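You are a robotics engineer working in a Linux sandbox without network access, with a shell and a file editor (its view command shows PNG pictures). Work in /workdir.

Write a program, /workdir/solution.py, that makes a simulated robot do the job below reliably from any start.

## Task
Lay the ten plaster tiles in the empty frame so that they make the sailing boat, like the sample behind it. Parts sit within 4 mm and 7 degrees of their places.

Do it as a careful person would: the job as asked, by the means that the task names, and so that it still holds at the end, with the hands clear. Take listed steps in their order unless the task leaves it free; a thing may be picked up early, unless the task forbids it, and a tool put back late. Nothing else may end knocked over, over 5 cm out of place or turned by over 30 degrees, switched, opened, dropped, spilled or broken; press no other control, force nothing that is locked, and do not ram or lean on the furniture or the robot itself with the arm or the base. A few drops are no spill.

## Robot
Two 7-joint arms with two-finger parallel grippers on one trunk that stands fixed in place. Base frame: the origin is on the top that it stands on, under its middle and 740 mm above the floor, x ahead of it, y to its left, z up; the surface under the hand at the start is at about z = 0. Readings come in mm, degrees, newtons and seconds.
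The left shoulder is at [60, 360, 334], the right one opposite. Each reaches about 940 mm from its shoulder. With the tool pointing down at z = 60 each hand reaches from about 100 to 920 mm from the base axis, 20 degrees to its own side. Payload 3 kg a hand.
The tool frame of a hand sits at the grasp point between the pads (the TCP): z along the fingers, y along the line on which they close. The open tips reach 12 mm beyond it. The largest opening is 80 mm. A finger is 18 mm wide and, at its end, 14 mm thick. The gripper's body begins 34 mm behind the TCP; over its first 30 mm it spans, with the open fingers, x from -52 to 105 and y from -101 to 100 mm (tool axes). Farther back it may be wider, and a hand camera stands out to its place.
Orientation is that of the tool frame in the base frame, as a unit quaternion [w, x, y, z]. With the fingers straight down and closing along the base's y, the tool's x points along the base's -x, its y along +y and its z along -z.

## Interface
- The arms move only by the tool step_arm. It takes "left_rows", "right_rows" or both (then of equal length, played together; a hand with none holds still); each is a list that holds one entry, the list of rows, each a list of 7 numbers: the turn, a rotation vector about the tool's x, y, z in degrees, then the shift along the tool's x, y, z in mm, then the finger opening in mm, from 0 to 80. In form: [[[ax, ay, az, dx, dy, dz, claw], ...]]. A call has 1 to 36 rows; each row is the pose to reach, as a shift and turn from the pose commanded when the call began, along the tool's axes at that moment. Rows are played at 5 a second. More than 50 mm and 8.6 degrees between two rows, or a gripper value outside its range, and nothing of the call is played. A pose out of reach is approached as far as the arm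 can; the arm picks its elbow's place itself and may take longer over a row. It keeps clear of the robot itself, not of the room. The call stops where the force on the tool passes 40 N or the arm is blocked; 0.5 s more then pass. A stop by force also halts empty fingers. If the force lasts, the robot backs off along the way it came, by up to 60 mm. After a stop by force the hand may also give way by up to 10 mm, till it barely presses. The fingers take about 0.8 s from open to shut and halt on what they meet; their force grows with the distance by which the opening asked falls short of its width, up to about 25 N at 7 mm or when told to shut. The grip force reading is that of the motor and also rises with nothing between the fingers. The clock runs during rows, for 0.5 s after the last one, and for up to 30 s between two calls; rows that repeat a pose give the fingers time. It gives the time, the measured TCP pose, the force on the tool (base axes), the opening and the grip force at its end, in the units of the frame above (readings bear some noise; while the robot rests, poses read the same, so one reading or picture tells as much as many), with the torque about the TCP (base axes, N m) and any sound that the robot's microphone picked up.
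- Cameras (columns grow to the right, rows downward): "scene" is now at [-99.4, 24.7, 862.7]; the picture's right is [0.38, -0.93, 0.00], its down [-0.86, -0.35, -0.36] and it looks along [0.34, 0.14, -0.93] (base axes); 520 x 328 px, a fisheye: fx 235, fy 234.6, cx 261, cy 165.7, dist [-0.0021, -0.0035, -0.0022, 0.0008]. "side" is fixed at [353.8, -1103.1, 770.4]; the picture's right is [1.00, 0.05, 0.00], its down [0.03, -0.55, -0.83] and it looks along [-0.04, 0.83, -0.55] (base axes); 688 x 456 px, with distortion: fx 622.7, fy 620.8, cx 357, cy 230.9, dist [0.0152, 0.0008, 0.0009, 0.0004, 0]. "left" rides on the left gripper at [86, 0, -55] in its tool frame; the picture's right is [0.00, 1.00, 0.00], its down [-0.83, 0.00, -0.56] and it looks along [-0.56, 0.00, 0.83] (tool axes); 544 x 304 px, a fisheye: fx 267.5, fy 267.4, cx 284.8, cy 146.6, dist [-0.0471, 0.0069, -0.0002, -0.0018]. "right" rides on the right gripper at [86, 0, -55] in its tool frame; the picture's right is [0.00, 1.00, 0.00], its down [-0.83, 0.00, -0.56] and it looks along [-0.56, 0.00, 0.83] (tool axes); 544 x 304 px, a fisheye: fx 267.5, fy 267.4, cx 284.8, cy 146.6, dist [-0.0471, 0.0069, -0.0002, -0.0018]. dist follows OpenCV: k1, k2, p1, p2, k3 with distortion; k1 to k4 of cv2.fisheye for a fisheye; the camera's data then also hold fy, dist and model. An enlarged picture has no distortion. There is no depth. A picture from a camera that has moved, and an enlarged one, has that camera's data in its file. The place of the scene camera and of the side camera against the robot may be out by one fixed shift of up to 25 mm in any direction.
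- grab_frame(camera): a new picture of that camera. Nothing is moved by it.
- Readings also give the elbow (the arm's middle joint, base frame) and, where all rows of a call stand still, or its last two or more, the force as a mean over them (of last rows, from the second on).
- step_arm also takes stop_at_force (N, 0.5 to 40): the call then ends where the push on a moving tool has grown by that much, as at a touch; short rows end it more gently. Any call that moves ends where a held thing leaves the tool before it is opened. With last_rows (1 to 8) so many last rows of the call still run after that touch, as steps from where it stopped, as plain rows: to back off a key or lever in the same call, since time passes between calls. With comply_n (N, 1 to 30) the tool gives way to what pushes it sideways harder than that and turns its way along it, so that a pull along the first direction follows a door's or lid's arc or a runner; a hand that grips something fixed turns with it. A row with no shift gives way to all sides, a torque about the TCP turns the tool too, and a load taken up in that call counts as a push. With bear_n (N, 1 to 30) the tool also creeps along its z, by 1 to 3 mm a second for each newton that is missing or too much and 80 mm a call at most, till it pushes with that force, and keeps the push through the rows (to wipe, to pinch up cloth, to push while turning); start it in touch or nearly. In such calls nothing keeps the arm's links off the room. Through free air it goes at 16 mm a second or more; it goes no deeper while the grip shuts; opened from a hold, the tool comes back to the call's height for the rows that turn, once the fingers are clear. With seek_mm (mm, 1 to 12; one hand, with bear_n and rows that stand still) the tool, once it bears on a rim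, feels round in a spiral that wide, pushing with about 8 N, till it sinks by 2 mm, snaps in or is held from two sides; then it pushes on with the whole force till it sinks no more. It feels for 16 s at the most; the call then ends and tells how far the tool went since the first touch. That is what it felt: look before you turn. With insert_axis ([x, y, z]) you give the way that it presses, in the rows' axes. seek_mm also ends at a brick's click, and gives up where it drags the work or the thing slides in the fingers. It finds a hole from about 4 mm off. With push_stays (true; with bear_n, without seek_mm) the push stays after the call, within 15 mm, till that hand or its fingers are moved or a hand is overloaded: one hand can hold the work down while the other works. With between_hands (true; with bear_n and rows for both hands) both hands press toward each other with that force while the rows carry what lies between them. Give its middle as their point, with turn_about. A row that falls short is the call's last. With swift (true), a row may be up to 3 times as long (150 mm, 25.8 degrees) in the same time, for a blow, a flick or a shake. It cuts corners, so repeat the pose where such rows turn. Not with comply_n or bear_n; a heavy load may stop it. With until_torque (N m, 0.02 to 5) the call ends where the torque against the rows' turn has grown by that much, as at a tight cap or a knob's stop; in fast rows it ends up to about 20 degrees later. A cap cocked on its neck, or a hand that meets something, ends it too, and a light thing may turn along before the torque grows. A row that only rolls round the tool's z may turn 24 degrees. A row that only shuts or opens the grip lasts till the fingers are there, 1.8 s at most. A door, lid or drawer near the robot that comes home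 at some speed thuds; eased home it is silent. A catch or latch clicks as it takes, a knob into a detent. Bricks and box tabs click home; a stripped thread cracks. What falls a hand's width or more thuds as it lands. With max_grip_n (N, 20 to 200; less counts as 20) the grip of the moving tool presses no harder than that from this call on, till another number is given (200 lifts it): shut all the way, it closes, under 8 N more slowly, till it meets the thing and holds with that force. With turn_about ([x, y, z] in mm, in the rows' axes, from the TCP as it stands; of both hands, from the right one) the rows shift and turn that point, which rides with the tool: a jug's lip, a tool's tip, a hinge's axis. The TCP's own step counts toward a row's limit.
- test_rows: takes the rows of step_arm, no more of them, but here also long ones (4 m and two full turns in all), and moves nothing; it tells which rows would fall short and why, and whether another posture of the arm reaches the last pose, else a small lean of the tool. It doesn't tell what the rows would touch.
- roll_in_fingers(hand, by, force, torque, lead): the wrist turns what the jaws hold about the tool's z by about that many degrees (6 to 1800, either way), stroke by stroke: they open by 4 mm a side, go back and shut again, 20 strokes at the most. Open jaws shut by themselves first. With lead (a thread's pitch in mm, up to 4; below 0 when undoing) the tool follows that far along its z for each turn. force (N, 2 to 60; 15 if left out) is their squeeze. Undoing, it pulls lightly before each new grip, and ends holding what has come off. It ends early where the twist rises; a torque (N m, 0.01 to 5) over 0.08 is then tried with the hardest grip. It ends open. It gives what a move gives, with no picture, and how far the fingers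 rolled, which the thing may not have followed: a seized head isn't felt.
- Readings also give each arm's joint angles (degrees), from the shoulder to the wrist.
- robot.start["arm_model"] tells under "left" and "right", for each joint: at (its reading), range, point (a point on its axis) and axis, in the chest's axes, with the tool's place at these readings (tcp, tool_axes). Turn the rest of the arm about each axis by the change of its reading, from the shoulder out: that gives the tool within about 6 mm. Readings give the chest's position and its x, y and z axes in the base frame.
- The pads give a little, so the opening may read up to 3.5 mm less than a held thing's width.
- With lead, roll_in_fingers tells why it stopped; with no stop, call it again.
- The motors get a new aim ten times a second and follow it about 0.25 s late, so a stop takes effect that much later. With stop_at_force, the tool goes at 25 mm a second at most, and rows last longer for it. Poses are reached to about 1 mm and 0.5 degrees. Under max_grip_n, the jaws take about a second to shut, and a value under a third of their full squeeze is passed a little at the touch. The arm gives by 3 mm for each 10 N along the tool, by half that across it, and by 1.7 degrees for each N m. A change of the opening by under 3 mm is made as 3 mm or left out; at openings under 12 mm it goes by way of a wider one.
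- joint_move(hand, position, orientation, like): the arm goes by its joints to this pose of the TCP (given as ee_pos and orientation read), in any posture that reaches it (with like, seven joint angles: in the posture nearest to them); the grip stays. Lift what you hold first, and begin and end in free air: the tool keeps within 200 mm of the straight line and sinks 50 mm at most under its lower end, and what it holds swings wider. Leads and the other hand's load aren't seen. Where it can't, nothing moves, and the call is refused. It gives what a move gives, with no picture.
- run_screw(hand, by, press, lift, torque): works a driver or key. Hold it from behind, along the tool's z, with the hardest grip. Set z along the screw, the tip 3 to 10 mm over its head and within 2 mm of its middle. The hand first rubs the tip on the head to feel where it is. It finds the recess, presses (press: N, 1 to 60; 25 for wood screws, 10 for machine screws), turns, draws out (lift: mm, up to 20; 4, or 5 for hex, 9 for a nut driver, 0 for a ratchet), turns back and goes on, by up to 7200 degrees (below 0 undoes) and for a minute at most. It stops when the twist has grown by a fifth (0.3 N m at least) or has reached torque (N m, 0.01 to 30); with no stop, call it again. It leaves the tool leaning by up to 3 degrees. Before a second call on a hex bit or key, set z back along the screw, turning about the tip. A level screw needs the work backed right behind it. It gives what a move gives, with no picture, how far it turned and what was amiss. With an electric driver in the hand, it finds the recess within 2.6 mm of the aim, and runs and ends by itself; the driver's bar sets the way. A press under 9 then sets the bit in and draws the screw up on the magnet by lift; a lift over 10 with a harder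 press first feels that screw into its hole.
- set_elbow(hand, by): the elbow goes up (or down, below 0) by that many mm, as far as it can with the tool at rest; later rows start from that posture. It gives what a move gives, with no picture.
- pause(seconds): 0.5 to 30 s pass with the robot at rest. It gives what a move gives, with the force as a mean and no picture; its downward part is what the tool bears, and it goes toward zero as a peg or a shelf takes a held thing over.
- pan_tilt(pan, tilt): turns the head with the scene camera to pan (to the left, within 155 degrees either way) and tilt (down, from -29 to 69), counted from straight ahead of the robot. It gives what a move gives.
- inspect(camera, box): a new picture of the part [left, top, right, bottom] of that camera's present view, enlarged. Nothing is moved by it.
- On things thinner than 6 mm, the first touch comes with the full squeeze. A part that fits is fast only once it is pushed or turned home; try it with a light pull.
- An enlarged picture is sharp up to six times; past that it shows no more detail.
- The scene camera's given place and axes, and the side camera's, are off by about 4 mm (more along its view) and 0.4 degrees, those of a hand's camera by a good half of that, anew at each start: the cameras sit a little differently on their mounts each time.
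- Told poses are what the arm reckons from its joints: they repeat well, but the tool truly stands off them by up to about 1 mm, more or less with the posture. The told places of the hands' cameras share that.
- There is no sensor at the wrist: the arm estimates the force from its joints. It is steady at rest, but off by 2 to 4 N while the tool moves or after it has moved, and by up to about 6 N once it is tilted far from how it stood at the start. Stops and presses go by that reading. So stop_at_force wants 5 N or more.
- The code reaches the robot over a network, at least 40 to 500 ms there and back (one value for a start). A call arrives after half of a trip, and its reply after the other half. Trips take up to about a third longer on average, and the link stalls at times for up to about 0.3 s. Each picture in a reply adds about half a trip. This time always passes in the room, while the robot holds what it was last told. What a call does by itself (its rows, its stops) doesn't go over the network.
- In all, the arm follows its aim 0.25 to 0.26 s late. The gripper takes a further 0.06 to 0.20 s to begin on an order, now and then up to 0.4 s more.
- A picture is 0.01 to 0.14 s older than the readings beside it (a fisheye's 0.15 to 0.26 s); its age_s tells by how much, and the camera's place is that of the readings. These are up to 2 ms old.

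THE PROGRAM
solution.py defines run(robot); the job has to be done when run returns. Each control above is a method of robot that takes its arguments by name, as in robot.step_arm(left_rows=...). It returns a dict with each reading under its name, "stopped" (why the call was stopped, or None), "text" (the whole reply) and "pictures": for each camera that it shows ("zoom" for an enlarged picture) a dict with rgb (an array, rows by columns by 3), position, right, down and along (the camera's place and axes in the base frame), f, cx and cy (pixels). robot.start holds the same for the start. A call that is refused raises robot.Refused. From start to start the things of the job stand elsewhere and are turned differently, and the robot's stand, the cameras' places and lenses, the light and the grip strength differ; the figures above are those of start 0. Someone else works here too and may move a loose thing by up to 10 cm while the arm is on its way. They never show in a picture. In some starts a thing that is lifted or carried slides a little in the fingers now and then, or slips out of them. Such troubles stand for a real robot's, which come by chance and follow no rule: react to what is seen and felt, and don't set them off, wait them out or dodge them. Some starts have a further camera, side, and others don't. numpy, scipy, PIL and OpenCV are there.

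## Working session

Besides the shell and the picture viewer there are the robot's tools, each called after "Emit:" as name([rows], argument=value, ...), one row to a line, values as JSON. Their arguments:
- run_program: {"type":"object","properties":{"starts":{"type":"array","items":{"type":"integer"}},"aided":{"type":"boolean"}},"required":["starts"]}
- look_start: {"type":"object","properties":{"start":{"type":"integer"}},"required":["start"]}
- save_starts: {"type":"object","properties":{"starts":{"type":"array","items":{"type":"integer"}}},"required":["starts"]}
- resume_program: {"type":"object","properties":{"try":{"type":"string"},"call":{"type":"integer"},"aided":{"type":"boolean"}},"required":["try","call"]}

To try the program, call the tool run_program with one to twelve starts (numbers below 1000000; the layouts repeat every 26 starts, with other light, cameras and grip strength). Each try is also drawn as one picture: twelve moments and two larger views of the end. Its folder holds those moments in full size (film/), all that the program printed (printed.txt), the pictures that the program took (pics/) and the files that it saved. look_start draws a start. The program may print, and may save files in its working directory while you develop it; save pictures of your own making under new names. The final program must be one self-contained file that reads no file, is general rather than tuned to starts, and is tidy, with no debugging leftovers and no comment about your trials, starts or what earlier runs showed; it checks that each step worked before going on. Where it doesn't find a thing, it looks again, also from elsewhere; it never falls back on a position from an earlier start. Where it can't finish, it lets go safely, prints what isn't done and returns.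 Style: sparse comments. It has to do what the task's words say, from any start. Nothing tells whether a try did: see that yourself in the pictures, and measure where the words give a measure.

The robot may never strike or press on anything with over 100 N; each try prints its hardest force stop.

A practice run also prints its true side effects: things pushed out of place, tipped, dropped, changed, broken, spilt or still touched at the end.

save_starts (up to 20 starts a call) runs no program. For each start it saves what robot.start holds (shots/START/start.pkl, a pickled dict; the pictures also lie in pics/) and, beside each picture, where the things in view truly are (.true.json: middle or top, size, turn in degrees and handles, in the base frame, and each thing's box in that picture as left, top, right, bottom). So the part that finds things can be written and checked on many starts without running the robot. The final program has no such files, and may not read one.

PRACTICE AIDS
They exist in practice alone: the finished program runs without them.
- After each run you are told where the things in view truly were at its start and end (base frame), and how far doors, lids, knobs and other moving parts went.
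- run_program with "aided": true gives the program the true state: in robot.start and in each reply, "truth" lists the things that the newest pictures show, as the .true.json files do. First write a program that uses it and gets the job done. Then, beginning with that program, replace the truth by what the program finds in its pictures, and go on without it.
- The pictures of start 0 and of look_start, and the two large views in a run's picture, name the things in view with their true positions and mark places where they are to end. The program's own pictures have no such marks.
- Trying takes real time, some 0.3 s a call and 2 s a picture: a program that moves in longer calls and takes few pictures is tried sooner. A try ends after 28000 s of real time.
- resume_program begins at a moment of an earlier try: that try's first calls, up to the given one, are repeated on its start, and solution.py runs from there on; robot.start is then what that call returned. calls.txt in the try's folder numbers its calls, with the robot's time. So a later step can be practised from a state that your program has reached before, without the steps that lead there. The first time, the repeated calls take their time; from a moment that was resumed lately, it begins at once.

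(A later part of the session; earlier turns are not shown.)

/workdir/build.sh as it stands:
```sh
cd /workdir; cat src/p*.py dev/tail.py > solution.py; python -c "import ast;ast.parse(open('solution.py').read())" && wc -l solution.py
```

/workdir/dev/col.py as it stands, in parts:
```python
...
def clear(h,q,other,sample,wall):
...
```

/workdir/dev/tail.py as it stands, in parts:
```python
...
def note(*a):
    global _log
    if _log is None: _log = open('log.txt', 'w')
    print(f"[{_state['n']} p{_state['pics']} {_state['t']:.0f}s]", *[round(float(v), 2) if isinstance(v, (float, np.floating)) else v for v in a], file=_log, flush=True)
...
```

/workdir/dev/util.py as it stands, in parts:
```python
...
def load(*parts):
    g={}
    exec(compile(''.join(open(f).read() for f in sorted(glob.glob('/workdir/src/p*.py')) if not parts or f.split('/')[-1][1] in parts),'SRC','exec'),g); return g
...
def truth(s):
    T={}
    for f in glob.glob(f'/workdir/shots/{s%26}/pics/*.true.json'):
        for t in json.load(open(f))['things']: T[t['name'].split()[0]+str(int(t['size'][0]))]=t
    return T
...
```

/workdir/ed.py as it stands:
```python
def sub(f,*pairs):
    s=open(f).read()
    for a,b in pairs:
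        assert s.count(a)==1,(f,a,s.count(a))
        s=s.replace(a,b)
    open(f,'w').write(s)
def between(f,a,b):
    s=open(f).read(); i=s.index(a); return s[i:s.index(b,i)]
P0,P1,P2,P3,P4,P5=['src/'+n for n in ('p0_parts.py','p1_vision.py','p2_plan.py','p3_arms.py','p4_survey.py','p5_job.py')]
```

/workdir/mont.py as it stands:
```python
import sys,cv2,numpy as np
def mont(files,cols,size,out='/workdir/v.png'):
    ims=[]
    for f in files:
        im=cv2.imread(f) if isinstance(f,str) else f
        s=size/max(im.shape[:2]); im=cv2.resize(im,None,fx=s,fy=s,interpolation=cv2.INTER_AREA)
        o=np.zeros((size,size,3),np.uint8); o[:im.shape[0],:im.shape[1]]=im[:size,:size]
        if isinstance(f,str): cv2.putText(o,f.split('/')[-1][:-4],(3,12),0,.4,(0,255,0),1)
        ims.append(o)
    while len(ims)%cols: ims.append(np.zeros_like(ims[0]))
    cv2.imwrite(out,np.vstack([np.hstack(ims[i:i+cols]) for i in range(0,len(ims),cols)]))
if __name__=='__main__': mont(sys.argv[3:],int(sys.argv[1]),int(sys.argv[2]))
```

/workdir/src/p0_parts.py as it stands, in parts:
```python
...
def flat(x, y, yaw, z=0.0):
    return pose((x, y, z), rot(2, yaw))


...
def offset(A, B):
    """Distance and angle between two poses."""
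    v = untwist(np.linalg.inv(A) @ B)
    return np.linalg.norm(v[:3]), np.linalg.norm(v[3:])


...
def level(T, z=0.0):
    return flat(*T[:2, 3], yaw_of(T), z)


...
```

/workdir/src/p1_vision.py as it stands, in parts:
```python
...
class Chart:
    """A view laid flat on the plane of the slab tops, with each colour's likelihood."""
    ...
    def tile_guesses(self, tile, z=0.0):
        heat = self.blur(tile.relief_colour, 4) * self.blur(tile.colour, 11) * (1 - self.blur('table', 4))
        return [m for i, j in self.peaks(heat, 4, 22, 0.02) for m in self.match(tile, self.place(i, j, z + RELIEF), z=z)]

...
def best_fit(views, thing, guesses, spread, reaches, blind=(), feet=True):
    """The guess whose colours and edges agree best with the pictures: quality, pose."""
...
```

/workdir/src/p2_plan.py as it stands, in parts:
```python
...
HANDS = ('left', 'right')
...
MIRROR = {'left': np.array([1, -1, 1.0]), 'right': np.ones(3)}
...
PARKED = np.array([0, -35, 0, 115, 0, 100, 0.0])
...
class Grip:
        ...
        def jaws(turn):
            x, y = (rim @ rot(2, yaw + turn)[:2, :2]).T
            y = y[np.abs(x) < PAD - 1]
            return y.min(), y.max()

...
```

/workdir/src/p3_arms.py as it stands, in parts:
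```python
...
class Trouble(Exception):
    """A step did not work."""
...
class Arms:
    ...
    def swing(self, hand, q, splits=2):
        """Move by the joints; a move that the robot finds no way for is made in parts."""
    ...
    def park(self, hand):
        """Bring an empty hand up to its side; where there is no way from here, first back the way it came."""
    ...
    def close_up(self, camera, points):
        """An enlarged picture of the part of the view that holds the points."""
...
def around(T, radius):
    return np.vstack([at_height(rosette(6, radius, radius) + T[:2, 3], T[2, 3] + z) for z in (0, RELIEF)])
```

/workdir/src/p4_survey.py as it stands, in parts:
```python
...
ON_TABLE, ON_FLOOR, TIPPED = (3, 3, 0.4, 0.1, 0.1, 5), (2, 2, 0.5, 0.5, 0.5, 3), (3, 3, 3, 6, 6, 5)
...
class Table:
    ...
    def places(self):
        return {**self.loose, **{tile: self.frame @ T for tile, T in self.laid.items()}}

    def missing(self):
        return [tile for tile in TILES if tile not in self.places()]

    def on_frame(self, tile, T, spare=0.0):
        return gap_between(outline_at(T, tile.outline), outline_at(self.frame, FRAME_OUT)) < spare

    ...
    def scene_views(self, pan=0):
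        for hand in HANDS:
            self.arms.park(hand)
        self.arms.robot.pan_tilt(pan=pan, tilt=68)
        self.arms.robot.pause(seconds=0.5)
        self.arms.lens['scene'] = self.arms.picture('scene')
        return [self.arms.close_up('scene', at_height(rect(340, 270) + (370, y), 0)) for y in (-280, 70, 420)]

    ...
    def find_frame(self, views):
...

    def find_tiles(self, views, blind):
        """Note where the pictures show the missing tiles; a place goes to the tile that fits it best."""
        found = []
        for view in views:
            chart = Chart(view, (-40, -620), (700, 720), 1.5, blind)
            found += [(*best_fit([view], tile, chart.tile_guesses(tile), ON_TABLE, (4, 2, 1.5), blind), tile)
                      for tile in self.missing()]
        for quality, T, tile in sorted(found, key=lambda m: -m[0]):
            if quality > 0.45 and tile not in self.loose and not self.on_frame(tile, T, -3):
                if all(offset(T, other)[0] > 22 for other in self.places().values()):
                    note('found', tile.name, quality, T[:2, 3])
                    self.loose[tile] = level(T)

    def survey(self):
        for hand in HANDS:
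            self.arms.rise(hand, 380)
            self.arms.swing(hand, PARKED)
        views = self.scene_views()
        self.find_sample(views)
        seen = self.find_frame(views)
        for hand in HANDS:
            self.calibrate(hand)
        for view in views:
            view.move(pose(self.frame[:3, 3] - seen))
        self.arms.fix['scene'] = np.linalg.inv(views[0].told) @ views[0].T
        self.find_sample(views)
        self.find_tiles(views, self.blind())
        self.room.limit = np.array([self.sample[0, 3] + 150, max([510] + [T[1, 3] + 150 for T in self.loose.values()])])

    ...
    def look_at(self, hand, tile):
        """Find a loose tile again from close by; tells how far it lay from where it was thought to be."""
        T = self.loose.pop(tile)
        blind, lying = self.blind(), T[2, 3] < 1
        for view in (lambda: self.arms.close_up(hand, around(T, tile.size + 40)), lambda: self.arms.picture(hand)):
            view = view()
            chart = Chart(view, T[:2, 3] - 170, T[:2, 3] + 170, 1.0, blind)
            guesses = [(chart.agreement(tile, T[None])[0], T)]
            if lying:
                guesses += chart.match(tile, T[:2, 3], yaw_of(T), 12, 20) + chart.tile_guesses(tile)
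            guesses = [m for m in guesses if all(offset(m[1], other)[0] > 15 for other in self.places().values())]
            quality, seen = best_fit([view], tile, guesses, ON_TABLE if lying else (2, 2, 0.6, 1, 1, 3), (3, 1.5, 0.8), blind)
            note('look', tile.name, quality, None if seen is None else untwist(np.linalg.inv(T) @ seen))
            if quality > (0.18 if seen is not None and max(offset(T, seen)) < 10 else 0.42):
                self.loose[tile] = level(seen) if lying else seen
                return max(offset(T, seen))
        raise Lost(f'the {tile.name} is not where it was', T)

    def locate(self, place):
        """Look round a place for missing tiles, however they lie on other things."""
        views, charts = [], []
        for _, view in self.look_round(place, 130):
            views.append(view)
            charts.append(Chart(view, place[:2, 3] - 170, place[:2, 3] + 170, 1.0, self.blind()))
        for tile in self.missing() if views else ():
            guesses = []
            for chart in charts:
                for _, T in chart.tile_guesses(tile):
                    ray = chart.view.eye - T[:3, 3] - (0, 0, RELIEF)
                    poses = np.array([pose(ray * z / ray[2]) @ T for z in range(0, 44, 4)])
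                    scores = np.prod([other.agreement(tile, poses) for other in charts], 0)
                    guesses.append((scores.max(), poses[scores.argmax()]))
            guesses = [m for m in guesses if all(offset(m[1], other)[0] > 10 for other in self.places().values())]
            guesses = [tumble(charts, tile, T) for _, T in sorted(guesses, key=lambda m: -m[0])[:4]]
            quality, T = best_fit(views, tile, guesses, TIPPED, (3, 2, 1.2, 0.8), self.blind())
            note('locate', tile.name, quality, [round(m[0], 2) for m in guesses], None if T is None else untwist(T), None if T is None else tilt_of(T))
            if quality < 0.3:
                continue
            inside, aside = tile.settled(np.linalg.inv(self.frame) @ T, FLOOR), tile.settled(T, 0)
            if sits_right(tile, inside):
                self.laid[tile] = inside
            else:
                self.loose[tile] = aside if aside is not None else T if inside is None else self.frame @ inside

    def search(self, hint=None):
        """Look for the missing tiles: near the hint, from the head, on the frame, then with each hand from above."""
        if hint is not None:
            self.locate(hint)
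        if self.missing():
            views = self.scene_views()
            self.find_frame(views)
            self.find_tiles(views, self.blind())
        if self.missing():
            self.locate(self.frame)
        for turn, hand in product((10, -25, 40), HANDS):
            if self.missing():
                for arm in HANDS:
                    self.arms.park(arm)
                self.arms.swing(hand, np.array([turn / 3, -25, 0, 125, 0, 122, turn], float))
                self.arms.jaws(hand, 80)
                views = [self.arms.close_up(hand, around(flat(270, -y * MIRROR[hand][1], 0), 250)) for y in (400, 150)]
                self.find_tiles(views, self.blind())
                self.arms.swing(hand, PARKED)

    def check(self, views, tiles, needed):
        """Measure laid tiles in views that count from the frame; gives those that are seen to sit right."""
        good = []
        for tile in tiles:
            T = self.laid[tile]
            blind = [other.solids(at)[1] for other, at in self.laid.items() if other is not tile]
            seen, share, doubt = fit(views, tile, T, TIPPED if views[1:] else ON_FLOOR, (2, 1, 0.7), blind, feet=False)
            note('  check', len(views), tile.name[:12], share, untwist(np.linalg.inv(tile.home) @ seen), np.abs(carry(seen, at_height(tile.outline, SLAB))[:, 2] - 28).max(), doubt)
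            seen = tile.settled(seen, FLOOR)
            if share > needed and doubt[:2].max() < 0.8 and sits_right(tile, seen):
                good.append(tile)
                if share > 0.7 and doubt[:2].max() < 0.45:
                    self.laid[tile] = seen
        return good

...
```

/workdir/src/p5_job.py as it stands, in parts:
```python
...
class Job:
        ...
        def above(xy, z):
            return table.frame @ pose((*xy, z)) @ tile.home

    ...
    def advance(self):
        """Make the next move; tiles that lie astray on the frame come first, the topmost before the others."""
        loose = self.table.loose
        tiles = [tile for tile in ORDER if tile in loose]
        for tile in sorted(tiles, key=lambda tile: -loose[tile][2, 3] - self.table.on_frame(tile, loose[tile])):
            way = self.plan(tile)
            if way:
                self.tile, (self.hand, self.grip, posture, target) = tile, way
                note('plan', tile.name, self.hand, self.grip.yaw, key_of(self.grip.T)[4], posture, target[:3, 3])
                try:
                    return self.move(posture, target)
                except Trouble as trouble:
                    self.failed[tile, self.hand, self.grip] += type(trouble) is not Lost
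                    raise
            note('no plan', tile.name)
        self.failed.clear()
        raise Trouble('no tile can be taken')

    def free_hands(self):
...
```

```bash
cd /workdir && cat t36.py; echo ------; cat t35.py; echo -----; cat t37.py; echo ----; cat dev/util.py; ls shots | wc -l; ls runs | tail -30; cat runs/028_start103/log.txt | tail -60
```

```text
# head-view detection on recorded runs
from dev.util import *
import os
g=load(); g['note']=lambda *a:None; globals().update({k:v for k,v in g.items() if not k.startswith('__')})
FEET=int(os.environ.get('FEET',1)); f0=fit
g['fit']=lambda *a,**k: f0(*a,**k,feet=bool(FEET))
runs=sorted(glob.glob('runs/02[468]_*'))[int(sys.argv[1])::int(sys.argv[2])]; out=[]; fq=[]
for d in runs:
    run=d[5:]; s=int(run.split('start')[1]); TR=truth(s)
    files=sorted(glob.glob(d+'/pics/*_zoom.png'))[:3]; V=[pic(g,run,f) for f in files]
    class A: pass
    arms=A(); arms.room=Room(); tb=Table(arms); tb.find_sample(V); g['note']=lambda *a:fq.append(a[1]); seen=tb.find_frame(V)
    for v in V: v.move(pose(np.r_[TR['plaque202']['centre'][:2],0]-seen))
    tb.find_sample(V); blind=tb.blind(); Tt=[tile_pose(g,i,TR[k]) for i,k in enumerate(KEY)]
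    R=np.zeros((10,5))
    for v in V:
        ch=Chart(v,(-40,-620),(700,720),1.5,blind)
        for i,tile in enumerate(TILES):
            for sc,T in sorted(ch.tile_guesses(tile),key=lambda m:-m[0])[:6]:
                if sc<0.03: continue
                T,sh,_=g['fit']([v],tile,T,ON_TABLE,(4,2,1.5),blind); q=sc**.5*sh; dd=[offset(T,P)[0] for P in Tt]
                if dd[i]<10 and offset(T,Tt[i])[1]<20:
                    if q>R[i,0]: R[i,0]=q; R[i,4]=sc
                elif dd[i]<22: R[i,1]=max(R[i,1],q)
                elif min(dd)<22: R[i,2]=max(R[i,2],q)
                else: R[i,3]=max(R[i,3],q)
    out+=[(run,i,R[i]) for i in range(10)]
Q=np.array([o[2] for o in out])
print('frame',np.percentile(fq,[0,50]),'right',np.percentile(Q[:,0][Q[:,0]>0],[0,3,10,50]),'unseen',(Q[:,0]==0).sum(),'flip wins',(Q[:,1]>Q[:,0]).sum(),'other tile',np.percentile(Q[:,2],[90,100]),'elsewhere',np.percentile(Q[:,3],[90,97,100]))
for o in sorted(out,key=lambda o:o[2][0]-o[2][1:4].max())[:5]: print('  ',*o)
------
from dev.util import *
g=load(); g['note']=lambda *a:None; globals().update({k:v for k,v in g.items() if not k.startswith('__')})
TR=truth(103); tile=TILES[0]; Tt=tile_pose(g,0,TR[KEY[0]])
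for n in (12,13,74,75,86,87):
    v=pic(g,'028_start103',n); ch=Chart(v,(-40,-620),(700,720),1.5)
    G=ch.tile_guesses(tile); G2=ch.match(tile,Tt[:2,3],yaw_of(Tt),24,20); T=G2[0][1]
    eye=carry(np.linalg.inv(T),v.eye); row=[]
    for pts,col,w in tile.marks(eye[:2]/(eye[2]-14)):
        ij=ch.cells(carry(T,pts)); row.append((col,round(float(ch.maps[col][ij].mean()),2),np.median(np.array(tint(ch.rgb[ij],ch.ground[ij])),1)))
    print(n,[round(m[0],2) for m in G],round(G2[0][0],2),round(fit([v],tile,T,ON_TABLE,(4,2,1.5))[1],2),*row[:2])
-----
# tints of tiles in recorded close looks, and the resulting colour scores
from dev.util import *
g=load(); g['note']=lambda *a:None; globals().update({k:v for k,v in g.items() if not k.startswith('__')})
out={}
for run,n,i,vd,blind,Tt,G in pickle.load(open('looks.pkl','rb')):
    v=View.__new__(View); v.__dict__=dict(vd); v.rgb=np.float32(v.rgb); tile=TILES[i]
    G=[m for m in G if offset(Tt,m[1])[1]<15 and offset(Tt,m[1])[0]<6]
    if not G: continue
    T=max(G,key=lambda m:m[0])[1]; ch=Chart(v,Tt[:2,3]-170,Tt[:2,3]+170,1.0,blind); eye=carry(np.linalg.inv(T),v.eye); row=[]
    for pts,col,w in tile.marks(eye[:2]/(eye[2]-14)):
        ij=ch.cells(carry(T,pts)); row.append(np.r_[ch.maps[col][ij].mean(),np.median(np.array(tint(ch.rgb[ij],ch.ground[ij])),1)])
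    out.setdefault(i,[]).append((ch.agreement(tile,T[None])[0],run,n,row))
for i,R in sorted(out.items()):
    R.sort(key=lambda r:r[0]); print(i,TILES[i].colour,len(R),np.percentile([r[0] for r in R],[0,25,50]))
    for r in R[:2]: print('     ',r[1],r[2],r[3][0],r[3][1],r[3][2][0].round(2))
----
import glob,json,pickle,sys,time
import numpy as np, cv2
sys.path.insert(0,'/workdir')
from mont import mont
np.set_printoptions(precision=2,suppress=True,linewidth=200)
def load(*parts):
    g={}
    exec(compile(''.join(open(f).read() for f in sorted(glob.glob('/workdir/src/p*.py')) if not parts or f.split('/')[-1][1] in parts),'SRC','exec'),g); return g
KEY=['sea85','sea95','wave45','wave44','hull108','sky56','sky88','sky73','sail60','sail47']
def truth(s):
    T={}
    for f in glob.glob(f'/workdir/shots/{s%26}/pics/*.true.json'):
        for t in json.load(open(f))['things']: T[t['name'].split()[0]+str(int(t['size'][0]))]=t
    return T
def tile_pose(g,i,t):
    tile=g['TILES'][i]; o=g['grown'](g['grown'](tile.outline,-1.5),0); c=(o.min(0)+o.max(0))/2
    return g['flat'](*t['centre'][:2],t['yaw'])@g['pose']((*-c,0))
def draw(g,view,items,z=2):
    im=cv2.resize(np.uint8(view.rgb)[:,:,::-1],None,fx=z,fy=z,interpolation=cv2.INTER_CUBIC)
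    for thing,T in items:
        for poly,h in thing.rims:
            for p in view.project(g['carry'](T,g['at_height'](g['along_outline'](poly,4,0)[0],h-.55))):
                if np.abs(p).max()<3000: cv2.circle(im,tuple(int(round(v)) for v in (p+.5)*z-.5),1,(0,255,0),-1)
    return im
def pic(g,run,n,fix=None):
    f=glob.glob(f'/workdir/runs/{run}*/pics/{n:03d}_*.png')[0] if isinstance(n,int) else n
    d=json.load(open(f[:-4]+'.json')); d['rgb']=cv2.imread(f)[:,:,::-1]
    return g['View'](d) if fix is None else g['View'](d,fix)
def fits(g,run):
    d=glob.glob(f'/workdir/runs/{run}*')[0]
    metas=[(f,json.load(open(f))) for f in sorted(glob.glob(d+'/pics/*.json')) if 'true' not in f]
    for r in pickle.load(open(d+'/fits.pkl','rb')):
        def get(r=r):
            out=[]
            for k,(told,T,f,c) in enumerate(r['views']):
                fn=min(metas,key=lambda m:np.abs(np.array(m[1]['position'])-told[:3,3]).sum()+abs(m[1]['f']-f[0])+abs(m[1]['cx']-c[0])+np.abs(np.array(m[1]['along'])-told[:3,2]).sum()*100)[0]
                v=pic(g,run,fn[:-5]+'.png'); v.T=T; v.file=fn; v.blind=r['vb'][k] if 'vb' in r else []; out.append(v)
            return out
        r['get']=get; r['obj']=g['Frame'] if r['thing']<0 else g['TILES'][r['thing']]
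        yield r
26
023_start34
023_start35
023_start39
024_start56
024_start57
024_start58
024_start59
024_start62
024_start63
024_start64
024_start66
025_start17
026_start78
026_start79
026_start80
026_start88
026_start92
026_start93
026_start94
026_start95
027_start80
028_start100
028_start101
028_start102
028_start103
028_start80
028_start96
028_start97
028_start98
028_start99
[430 p141 531s] down 1.12 [ 0.17 -0.21  1.12  0.15 -0.03  0.09] [0.0, 0.9, -0.3]
[431 p141 533s] seated [ 0.21 -0.58 -0.38  0.04 -0.03  0.09] [-0.9, 1.0, 0.7]
[436 p143 536s] frame 0.8 [-0.3  -0.66 -0.22 -0.12  0.01  0.01] [0.15 0.12 0.11 0.09 0.13 0.09]
[436 p143 536s] frame again 0.8 0.79 [-0.3  -0.66 -0.22 -0.12  0.01  0.02]
[436 p143 536s]   check 1 white-fish s 0.86 [ 0.66 -0.12 -0.48 -0.1   0.05 -0.2 ] 0.55 [0.19 0.17 0.31 0.48 0.49 0.21]
[436 p143 536s]   check 1 shell wave t 1.0 [-0.73 -0.19  0.   -0.02  0.01 -0.03] 0.01 [0.46 0.31 0.45 0.49 0.45 0.77]
[436 p143 536s]   check 1 small-cloud  1.0 [-0.58  0.57  0.06 -0.02  0.08 -1.66] 0.1 [0.61 0.48 0.46 0.48 0.49 1.07]
[436 p143 536s]   check 1 large-cloud  0.95 [-0.58  1.61  0.16 -0.01  0.16 -0.39] 0.27 [0.51 0.56 0.44 0.47 0.45 0.86]
[436 p143 536s]   check 1 star wave ti 1.0 [ 1.01 -0.39 -0.09 -0.06  0.06  0.07] 0.13 [0.32 0.32 0.47 0.49 0.49 0.75]
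[436 p143 536s]   check 1 sun sky tile 0.93 [ 0.42  1.2   0.23  0.14 -0.08 -0.23] 0.34 [0.24 0.49 0.4  0.44 0.43 0.44]
[436 p143 536s]   check 1 hull tile 0.74 [-0.27 -1.24  0.17  0.01  0.06 -0.97] 0.23 [0.33 0.23 0.39 0.48 0.47 0.43]
[436 p143 536s]   check 1 flower sail  0.5 [ 0.7  -1.63 -0.03  0.04  0.03  0.66] 0.06 [0.27 0.47 0.49 0.5  0.49 0.57]
[443 p145 547s] frame 0.95 [ 0.66  1.96 -0.03  0.1  -0.05  0.29] [0.11 0.08 0.14 0.09 0.13 0.06]
[447 p147 551s] frame 0.99 [ 0.37 -0.5  -0.14  0.05 -0.01 -0.09] [0.1  0.07 0.11 0.13 0.1  0.07]
[447 p147 551s]   check 2 flower sail  0.76 [ 1.18 -1.93  1.42  1.04 -0.07  0.56] 2.33 [0.32 0.26 0.41 1.04 1.5  0.21]
[447 p147 551s] plan heart sail tile left 312 0.0 [ 69.15  32.79  -8.24 113.11   7.85  34.63  38.  ] [364.57 104.74  13.85]
[453 p148 562s] look heart sail tile 0.41 [-0.55  0.75  0.2  -0.01 -0.01 -0.12]
[458 p148 568s] grip 20.2 20.52 [-0.09 -0.22  0.4   0.04  0.23 -0.14] [-0.4, 0.9, 0.6]
[459 p149 568s] gripped 0.81 [ 0.04 -0.61  0.09 -0.01 -0.01  0.04] [0.3  0.51 0.27 0.3  0.28 0.39] 1
[464 p150 576s] held 0.88 0.52 [0.46 0.25 1.17 0.09 0.25 0.03] h0 0.83
[465 p151 576s] frame 0.95 [-1.27 -0.9   0.46 -0.02  0.   -0.27] [0.09 0.07 0.13 0.1  0.1  0.07]
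[465 p151 576s] seats [0.2 0.2] [0. 0.] 1.44 1.27
[467 p152 579s] held 0.94 0.52 [ 0.15  0.24  1.32  0.07 -0.38 -0.02] h0 0.94
[468 p153 579s] frame 0.99 [-0.16 -0.03  0.01 -0.01 -0.    0.02] [0.1  0.07 0.14 0.11 0.1  0.08]
[469 p153 582s] down 1.48 [ 0.07 -0.24  1.48 -0.22 -0.26 -0.1 ] [-0.7, -0.4, 0.1]
[470 p153 583s] seated [ 0.37 -0.04  1.18 -0.22 -0.26 -0.1 ] [-0.7, -0.2, 2.8]
[475 p155 586s] frame 0.83 [ 0.01  0.18  0.11 -0.01  0.03 -0.04] [0.09 0.11 0.15 0.11 0.1  0.09]
[475 p155 586s]   check 1 white-fish s 0.7 [ 1.14 -1.07  0.01  0.02  0.14 -0.42] 0.13 [0.66 0.71 0.45 0.49 0.42 0.94]
[475 p155 586s]   check 1 shell wave t 0.97 [-0.53 -1.09  0.03  0.04  0.01  0.6 ] 0.04 [0.21 0.47 0.47 0.48 0.49 1.01]
[475 p155 586s]   check 1 small-cloud  1.0 [-0.72 -0.46  0.11 -0.04 -0.03 -0.52] 0.13 [0.14 0.29 0.39 0.43 0.48 0.43]
[475 p155 586s]   check 1 large-cloud  1.0 [-0.11  0.42  0.35 -0.04 -0.12  0.04] 0.45 [0.14 0.18 0.32 0.45 0.45 0.28]
[475 p155 586s]   check 1 star wave ti 0.68 [ 1.18 -1.79  0.06  0.05 -0.   -0.52] 0.08 [1.06 0.54 0.47 0.49 0.49 1.52]
[475 p155 586s]   check 1 sun sky tile 1.0 [ 0.97 -0.28  0.11 -0.05  0.   -0.28] 0.15 [0.64 0.54 0.47 0.43 0.45 0.4 ]
[475 p155 586s]   check 1 hull tile 0.83 [ 0.58 -2.8   0.12  0.05 -0.03 -1.15] 0.16 [0.42 0.47 0.44 0.49 0.45 0.5 ]
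[475 p155 586s]   check 1 flower sail  0.86 [ 2.1  -3.44 -0.09  0.13  0.17  0.7 ] 0.22 [0.44 0.38 0.46 0.48 0.46 0.46]
[475 p155 586s]   check 1 heart sail t 0.99 [ 1.03 -0.8   0.41 -0.14 -0.12  0.11] 0.5 [0.34 0.38 0.42 0.47 0.47 0.46]
[483 p159 593s] scene frame 0.65
[495 p162 616s] locate orange-fish sea tile 0.02 [np.float64(0.0), np.float64(0.01), np.float64(0.01)] [287.43  94.04   6.48 -24.99 -34.37 -44.97] 41.35
[527 p174 650s] TROUBLE a tile is not in sight 
[533 p178 652s] scene frame 0.66
[544 p181 668s] locate orange-fish sea tile 0.0 [] None None
[576 p193 703s] TROUBLE a tile is not in sight 
[582 p197 706s] scene frame 0.65
[595 p200 730s] locate orange-fish sea tile 0.0 [] None None
[627 p212 763s] TROUBLE a tile is not in sight 
[633 p216 765s] scene frame 0.65
[644 p219 783s] locate orange-fish sea tile 0.0 [] None None
[676 p231 815s] TROUBLE a tile is not in sight 
[682 p235 818s] scene frame 0.66
[693 p238 835s] locate orange-fish sea tile 0.09 [np.float64(0.06), np.float64(0.05)] [299.86 113.31   8.12  17.17 -38.83 -68.94] 39.81
[725 p250 867s] TROUBLE a tile is not in sight 
[731 p254 870s] scene frame 0.65
[742 p257 888s] locate orange-fish sea tile 0.0 [] None None
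[774 p269 921s] TROUBLE a tile is not in sight 
[780 p273 923s] scene frame 0.65
[791 p276 942s] locate orange-fish sea tile 0.05 [np.float64(0.02), np.float64(0.02), np.float64(0.02), np.float64(0.01)] [293.86 101.62   4.54   3.9  -44.47 -48.19] 43.26
[823 p288 978s] TROUBLE a tile is not in sight 
[829 p292 980s] scene frame 0.65
[839 p295 995s] locate orange-fish sea tile 0.0 [] None None
[871 p307 1029s] TROUBLE a tile is not in sight 
```

```bash
cd /workdir && cp -r src src_bak_028 && cat > e1.py <<'EOF'
from ed import *
sub(P4,(between(P4,"    def find_tiles(","    def survey("),'''    def vacant(self, T, apart):
        return all(offset(T, other)[0] > apart for other in self.places().values())

    def find_tiles(self, views):
        """Note where the pictures show the missing tiles; gives the places where they only hint at one."""
        found, hints, blind = [], [], self.blind()
        for view in views:
            chart = Chart(view, (-40, -620), (700, 720), 1.5, blind)
            for tile in self.missing():
                guesses = [m for m in chart.tile_guesses(tile) if self.vacant(m[1], 22)]
                found.append((*best_fit([view], tile, guesses, ON_TABLE, (4, 2, 1.5), blind, feet=False), tile))
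        for quality, T, tile in sorted(found, key=lambda m: -m[0]):
            if quality > 0.15 and tile not in self.loose and self.vacant(T, 22) and not self.on_frame(tile, T, -3):
                note('found', tile.name, quality, T[:2, 3])
                if quality > 0.45:
                    self.loose[tile] = level(T)
                elif all(offset(T, other)[0] > 60 for other in hints):
                    hints.append(level(T))
        return hints

'''),
("        self.find_tiles(views, self.blind())\n        self.room.limit","        self.find_tiles(views)\n        self.room.limit"),
("guesses = [m for m in guesses if all(offset(m[1], other)[0] > 15 for other in self.places().values())]","guesses = [m for m in guesses if self.vacant(m[1], 15)]"),
("guesses = [m for m in guesses if all(offset(m[1], other)[0] > 10 for other in self.places().values())]","guesses = [m for m in guesses if self.vacant(m[1], 10)]"),
(between(P4,"    def search(","    def check("),'''    def search(self, hint=None):
        """Look for the missing tiles: near the hint, from the head, on the frame, then with each hand from above."""
        def visit(places):
            for place in places:
                if self.missing():
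                    self.locate(place)

        visit([] if hint is None else [hint])
        if self.missing():
            views = self.scene_views()
            self.find_frame(views)
            visit(self.find_tiles(views)[:2] + [self.frame])
        for turn, hand in product((10, -25, 40), HANDS):
            if self.missing():
                for arm in HANDS:
                    self.arms.park(arm)
                self.arms.swing(hand, np.array([turn / 3, -25, 0, 125, 0, 122, turn], float))
                self.arms.jaws(hand, 80)
                views = [self.arms.close_up(hand, around(flat(270, -y * MIRROR[hand][1], 0), 250)) for y in (400, 150)]
                self.arms.swing(hand, PARKED)
                visit(self.find_tiles(views)[:1])

'''))
sub(P5,("        self.failed.clear()\n        raise Trouble('no tile can be taken')","        self.failed.clear()\n        loose.clear()\n        raise Trouble('no tile can be taken')"))
EOF
python e1.py && sh build.sh && grep -n "find_tiles" t*.py dev/*.py | head -20
sed -i 's/^g\[.fit.\]=lambda.*$//; s/T,sh,_=g\[.fit.\](\[v\],tile,T,ON_TABLE,(4,2,1.5),blind)/T,sh,_=fit([v],tile,T,ON_TABLE,(4,2,1.5),blind,feet=False)/' t36.py
(OMP_NUM_THREADS=1 python t36.py 0 2 > o0.txt 2>&1 &) ; OMP_NUM_THREADS=1 python t36.py 1 2; sleep 8; cat o0.txt
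```

```text
1658 solution.py
frame [0.61 0.77] right [0.25 0.49 0.59 0.8 ] unseen 0 flip wins 0 other tile [0.25 0.53] elsewhere [0.22 0.25 0.29]
   024_start57 5 [0.42 0.14 0.4  0.14 0.44]
   026_start79 3 [0.25 0.15 0.   0.   0.21]
   026_start88 5 [0.43 0.05 0.27 0.13 0.49]
   028_start98 0 [0.35 0.18 0.   0.   0.37]
   028_start98 8 [0.64 0.38 0.   0.15 0.41]
frame [0.64 0.77] right [0.49 0.55 0.61 0.8 ] unseen 2 flip wins 0 other tile [0.34 0.45] elsewhere [0.23 0.28 0.48]
   028_start100 3 [0. 0. 0. 0. 0.]
   028_start97 7 [0. 0. 0. 0. 0.]
   028_start80 8 [0.54 0.45 0.   0.15 0.3 ]
   026_start78 8 [0.49 0.4  0.   0.32 0.27]
   026_start80 8 [0.55 0.44 0.   0.24 0.3 ]
```

```bash
cd /workdir && python - <<'EOF'
from dev.util import *
names={}
for s in range(26):
    for k,t in truth(s).items():
        names.setdefault(k,[]).append(np.r_[t['centre'],t['size']] if 'centre' in t else np.r_[t['top'],t['size']])
for k,v in names.items():
    v=np.array(v); print(k,len(v),v.min(0).round(),v.max(0).round())
EOF
```

```text
plaque202 26 [239. -95.  12. 202. 160.  24.] [352. 188.  12. 202. 160.  24.]
sea85 26 [182. 228.  12.  85.  27.  24.] [432. 509.  12.  85.  27.  24.]
sea95 26 [ 344. -304.   12.   95.   30.   24.] [515.  59.  12.  95.  30.  24.]
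wave45 26 [ 275. -414.   12.   45.   28.   24.] [ 502. -120.   12.   45.   28.   24.]
wave44 26 [ 88. 174.  12.  44.  27.  24.] [377. 575.  12.  44.  27.  24.]
hull108 26 [ 101. -291.   12.  108.   29.   24.] [239.  30.  12. 108.  29.  24.]
sail60 26 [ 220. -291.   12.   60.   67.   24.] [378.  -1.  12.  60.  67.  24.]
sail47 26 [301.  12.  12.  47.  64.  24.] [506. 392.  12.  47.  64.  24.]
sky56 26 [ 133. -418.   12.   56.   40.   24.] [ 296. -146.   12.   56.   40.   24.]
sky88 26 [359. 135.  12.  88.  35.  24.] [524. 570.  12.  88.  35.  24.]
sky73 26 [134.  62.  12.  73.  68.  24.] [302. 407.  12.  73.  68.  24.]
art225 26 [ 645. -553.  126.  225.    9.   10.] [ 710. -286.  126.  225.    9.   10.]
sample202 24 [ 521. -127.   93.  202.  132.  185.] [598. 263.  93. 202. 132. 185.]
paint165 9 [690. 400.   8. 165. 134.  16.] [690. 600.   8. 165. 134.  16.]
tall64 3 [ 688. -489.   75.   64.   62.  150.] [ 688. -389.   75.   64.   62.  150.]
```

View /workdir/start0/pics/000_side.png

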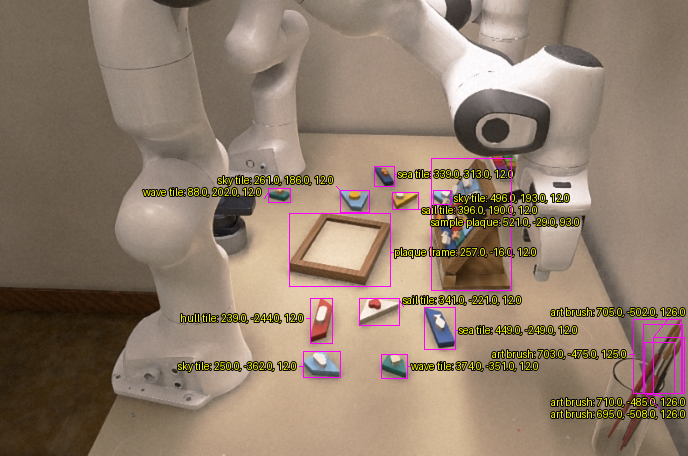

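```bash
cd /workdir && python - <<'EOF'
from dev.util import *
for s in range(26):
    B=[]
    for f in glob.glob(f'/workdir/shots/{s}/pics/*.true.json'):
        for t in json.load(open(f))['things']:
            if t['name'].startswith(('art','tall')): B.append(tuple(np.round(t['centre']).astype(int)))
    B=np.array(sorted(set(B))); TR=truth(s); P=np.array([TR[k]['centre'][:2] for k in KEY])
    c=B[:,:2].mean(0); d=np.linalg.norm(P-c,axis=1)
    print(s,len(B),c.round(),B[:,0].min(),'sample',TR.get('sample202',{}).get('centre'),'frame',TR['plaque202']['centre'][:2],'nearest tile',P[d.argmin()],d.min().round())
EOF
```

```text
0 4 [ 703. -492.] 695 sample [521.0, -29.0, 93.0] frame [257.0, -16.0] nearest tile [ 449. -249.] 352.0
1 3 [ 706. -388.] 703 sample [548.0, 168.0, 93.0] frame [297.0, 67.0] nearest tile [ 423. -232.] 323.0
2 4 [ 703. -492.] 695 sample [551.0, -85.0, 93.0] frame [250.0, -32.0] nearest tile [ 483. -264.] 317.0
3 4 [ 703. -493.] 695 sample [562.0, -19.0, 93.0] frame [277.0, -44.0] nearest tile [ 468. -358.] 271.0
4 4 [ 703. -392.] 695 sample [546.0, 4.0, 93.0] frame [301.0, 76.0] nearest tile [ 390. -135.] 406.0
5 4 [ 703. -492.] 695 sample [555.0, 114.0, 93.0] frame [272.0, -29.0] nearest tile [ 442. -196.] 395.0
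6 3 [ 703. -490.] 695 sample [568.0, 29.0, 93.0] frame [257.0, -21.0] nearest tile [ 484. -305.] 286.0
7 4 [ 703. -542.] 695 sample [522.0, -48.0, 93.0] frame [239.0, -95.0] nearest tile [ 489. -311.] 315.0
8 3 [ 706. -387.] 703 sample [598.0, 85.0, 93.0] frame [292.0, 78.0] nearest tile [461. -98.] 379.0
9 2 [ 706. -280.] 703 sample [547.0, 85.0, 93.0] frame [288.0, 188.0] nearest tile [ 338. -189.] 380.0
10 4 [ 703. -543.] 695 sample [588.0, -127.0, 93.0] frame [239.0, -75.0] nearest tile [ 454. -304.] 345.0
11 4 [ 703. -392.] 695 sample [533.0, 136.0, 93.0] frame [256.0, 57.0] nearest tile [ 411. -168.] 369.0
12 4 [ 703. -392.] 695 sample None frame [330.0, 79.0] nearest tile [390. -81.] 442.0
13 4 [ 703. -392.] 695 sample [572.0, 158.0, 93.0] frame [276.0, 108.0] nearest tile [ 489. -169.] 310.0
14 5 [ 700. -392.] 688 sample None frame [288.0, 57.0] nearest tile [ 401. -306.] 311.0
15 4 [ 703. -543.] 695 sample [569.0, 46.0, 93.0] frame [327.0, -81.0] nearest tile [ 437. -375.] 315.0
16 4 [ 703. -492.] 695 sample [571.0, 52.0, 93.0] frame [264.0, -21.0] nearest tile [ 473. -334.] 280.0
17 3 [ 706. -387.] 703 sample [579.0, 104.0, 93.0] frame [261.0, 68.0] nearest tile [ 514. -105.] 341.0
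18 4 [ 703. -443.] 695 sample [526.0, 65.0, 93.0] frame [298.0, 19.0] nearest tile [ 502. -195.] 320.0
19 4 [ 703. -293.] 695 sample [591.0, 263.0, 93.0] frame [296.0, 176.0] nearest tile [ 331. -126.] 408.0
20 4 [ 653. -342.] 645 sample [542.0, 87.0, 93.0] frame [260.0, 115.0] nearest tile [ 376. -252.] 292.0
21 4 [ 703. -493.] 695 sample [585.0, -82.0, 93.0] frame [310.0, -12.0] nearest tile [ 367. -365.] 360.0
22 3 [ 706. -287.] 703 sample [562.0, 59.0, 93.0] frame [269.0, 150.0] nearest tile [ 486. -120.] 276.0
23 3 [ 695. -491.] 688 sample [586.0, -38.0, 93.0] frame [307.0, 7.0] nearest tile [ 415. -270.] 357.0
24 3 [ 695. -441.] 688 sample [580.0, -45.0, 93.0] frame [339.0, 22.0] nearest tile [ 409. -186.] 383.0
25 4 [ 703. -392.] 695 sample [573.0, 145.0, 93.0] frame [352.0, 95.0] nearest tile [ 399. -306.] 316.0
```

```bash
cd /workdir && python - <<'EOF'
from dev.util import *
D=[];J=[]
for s in range(26):
    TR=truth(s); P=np.array([TR[k]['centre'][:2] for k in KEY]); F=np.array(TR['plaque202']['centre'][:2])
    D.append(np.linalg.norm(P-F,axis=1).max())
    J.append(min(np.linalg.norm(np.array(t['centre'][:2])-F) for k,t in TR.items() if k.startswith(('art','tall'))))
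print(np.round(sorted(D)),np.round(sorted(J)))
EOF
```

```text
[352. 355. 359. 364. 371. 380. 381. 384. 385. 386. 389. 390. 391. 398. 398. 399. 401. 402. 402. 411. 412. 417. 424. 428. 429. 440.] [578. 599. 605. 609. 609. 610. 622. 623. 624. 625. 628. 628. 628. 630. 633. 635. 639. 641. 647. 653. 653. 654. 656. 659. 661. 665.]
```

```bash
cd /workdir && cat > e2.py <<'EOF'
from ed import *
sub(P4,('''            if quality > 0.15 and tile not in self.loose and self.vacant(T, 22) and not self.on_frame(tile, T, -3):
                note('found', tile.name, quality, T[:2, 3])
                if quality > 0.45:
                    self.loose[tile] = level(T)
                elif all(offset(T, other)[0] > 60 for other in hints):
''','''            if quality > 0.2 and tile not in self.loose and self.vacant(T, 22) and not self.on_frame(tile, T, -3):
                note('found', tile.name, quality, T[:2, 3])
                in_front = T[0, 3] < self.sample[0, 3] + 20
                if quality > (0.45 if in_front else 0.6):
                    self.loose[tile] = level(T)
                elif in_front and all(offset(T, other)[0] > 60 for other in hints):
'''))
EOF
python e2.py && sh build.sh
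```

```text
1659 solution.py
```

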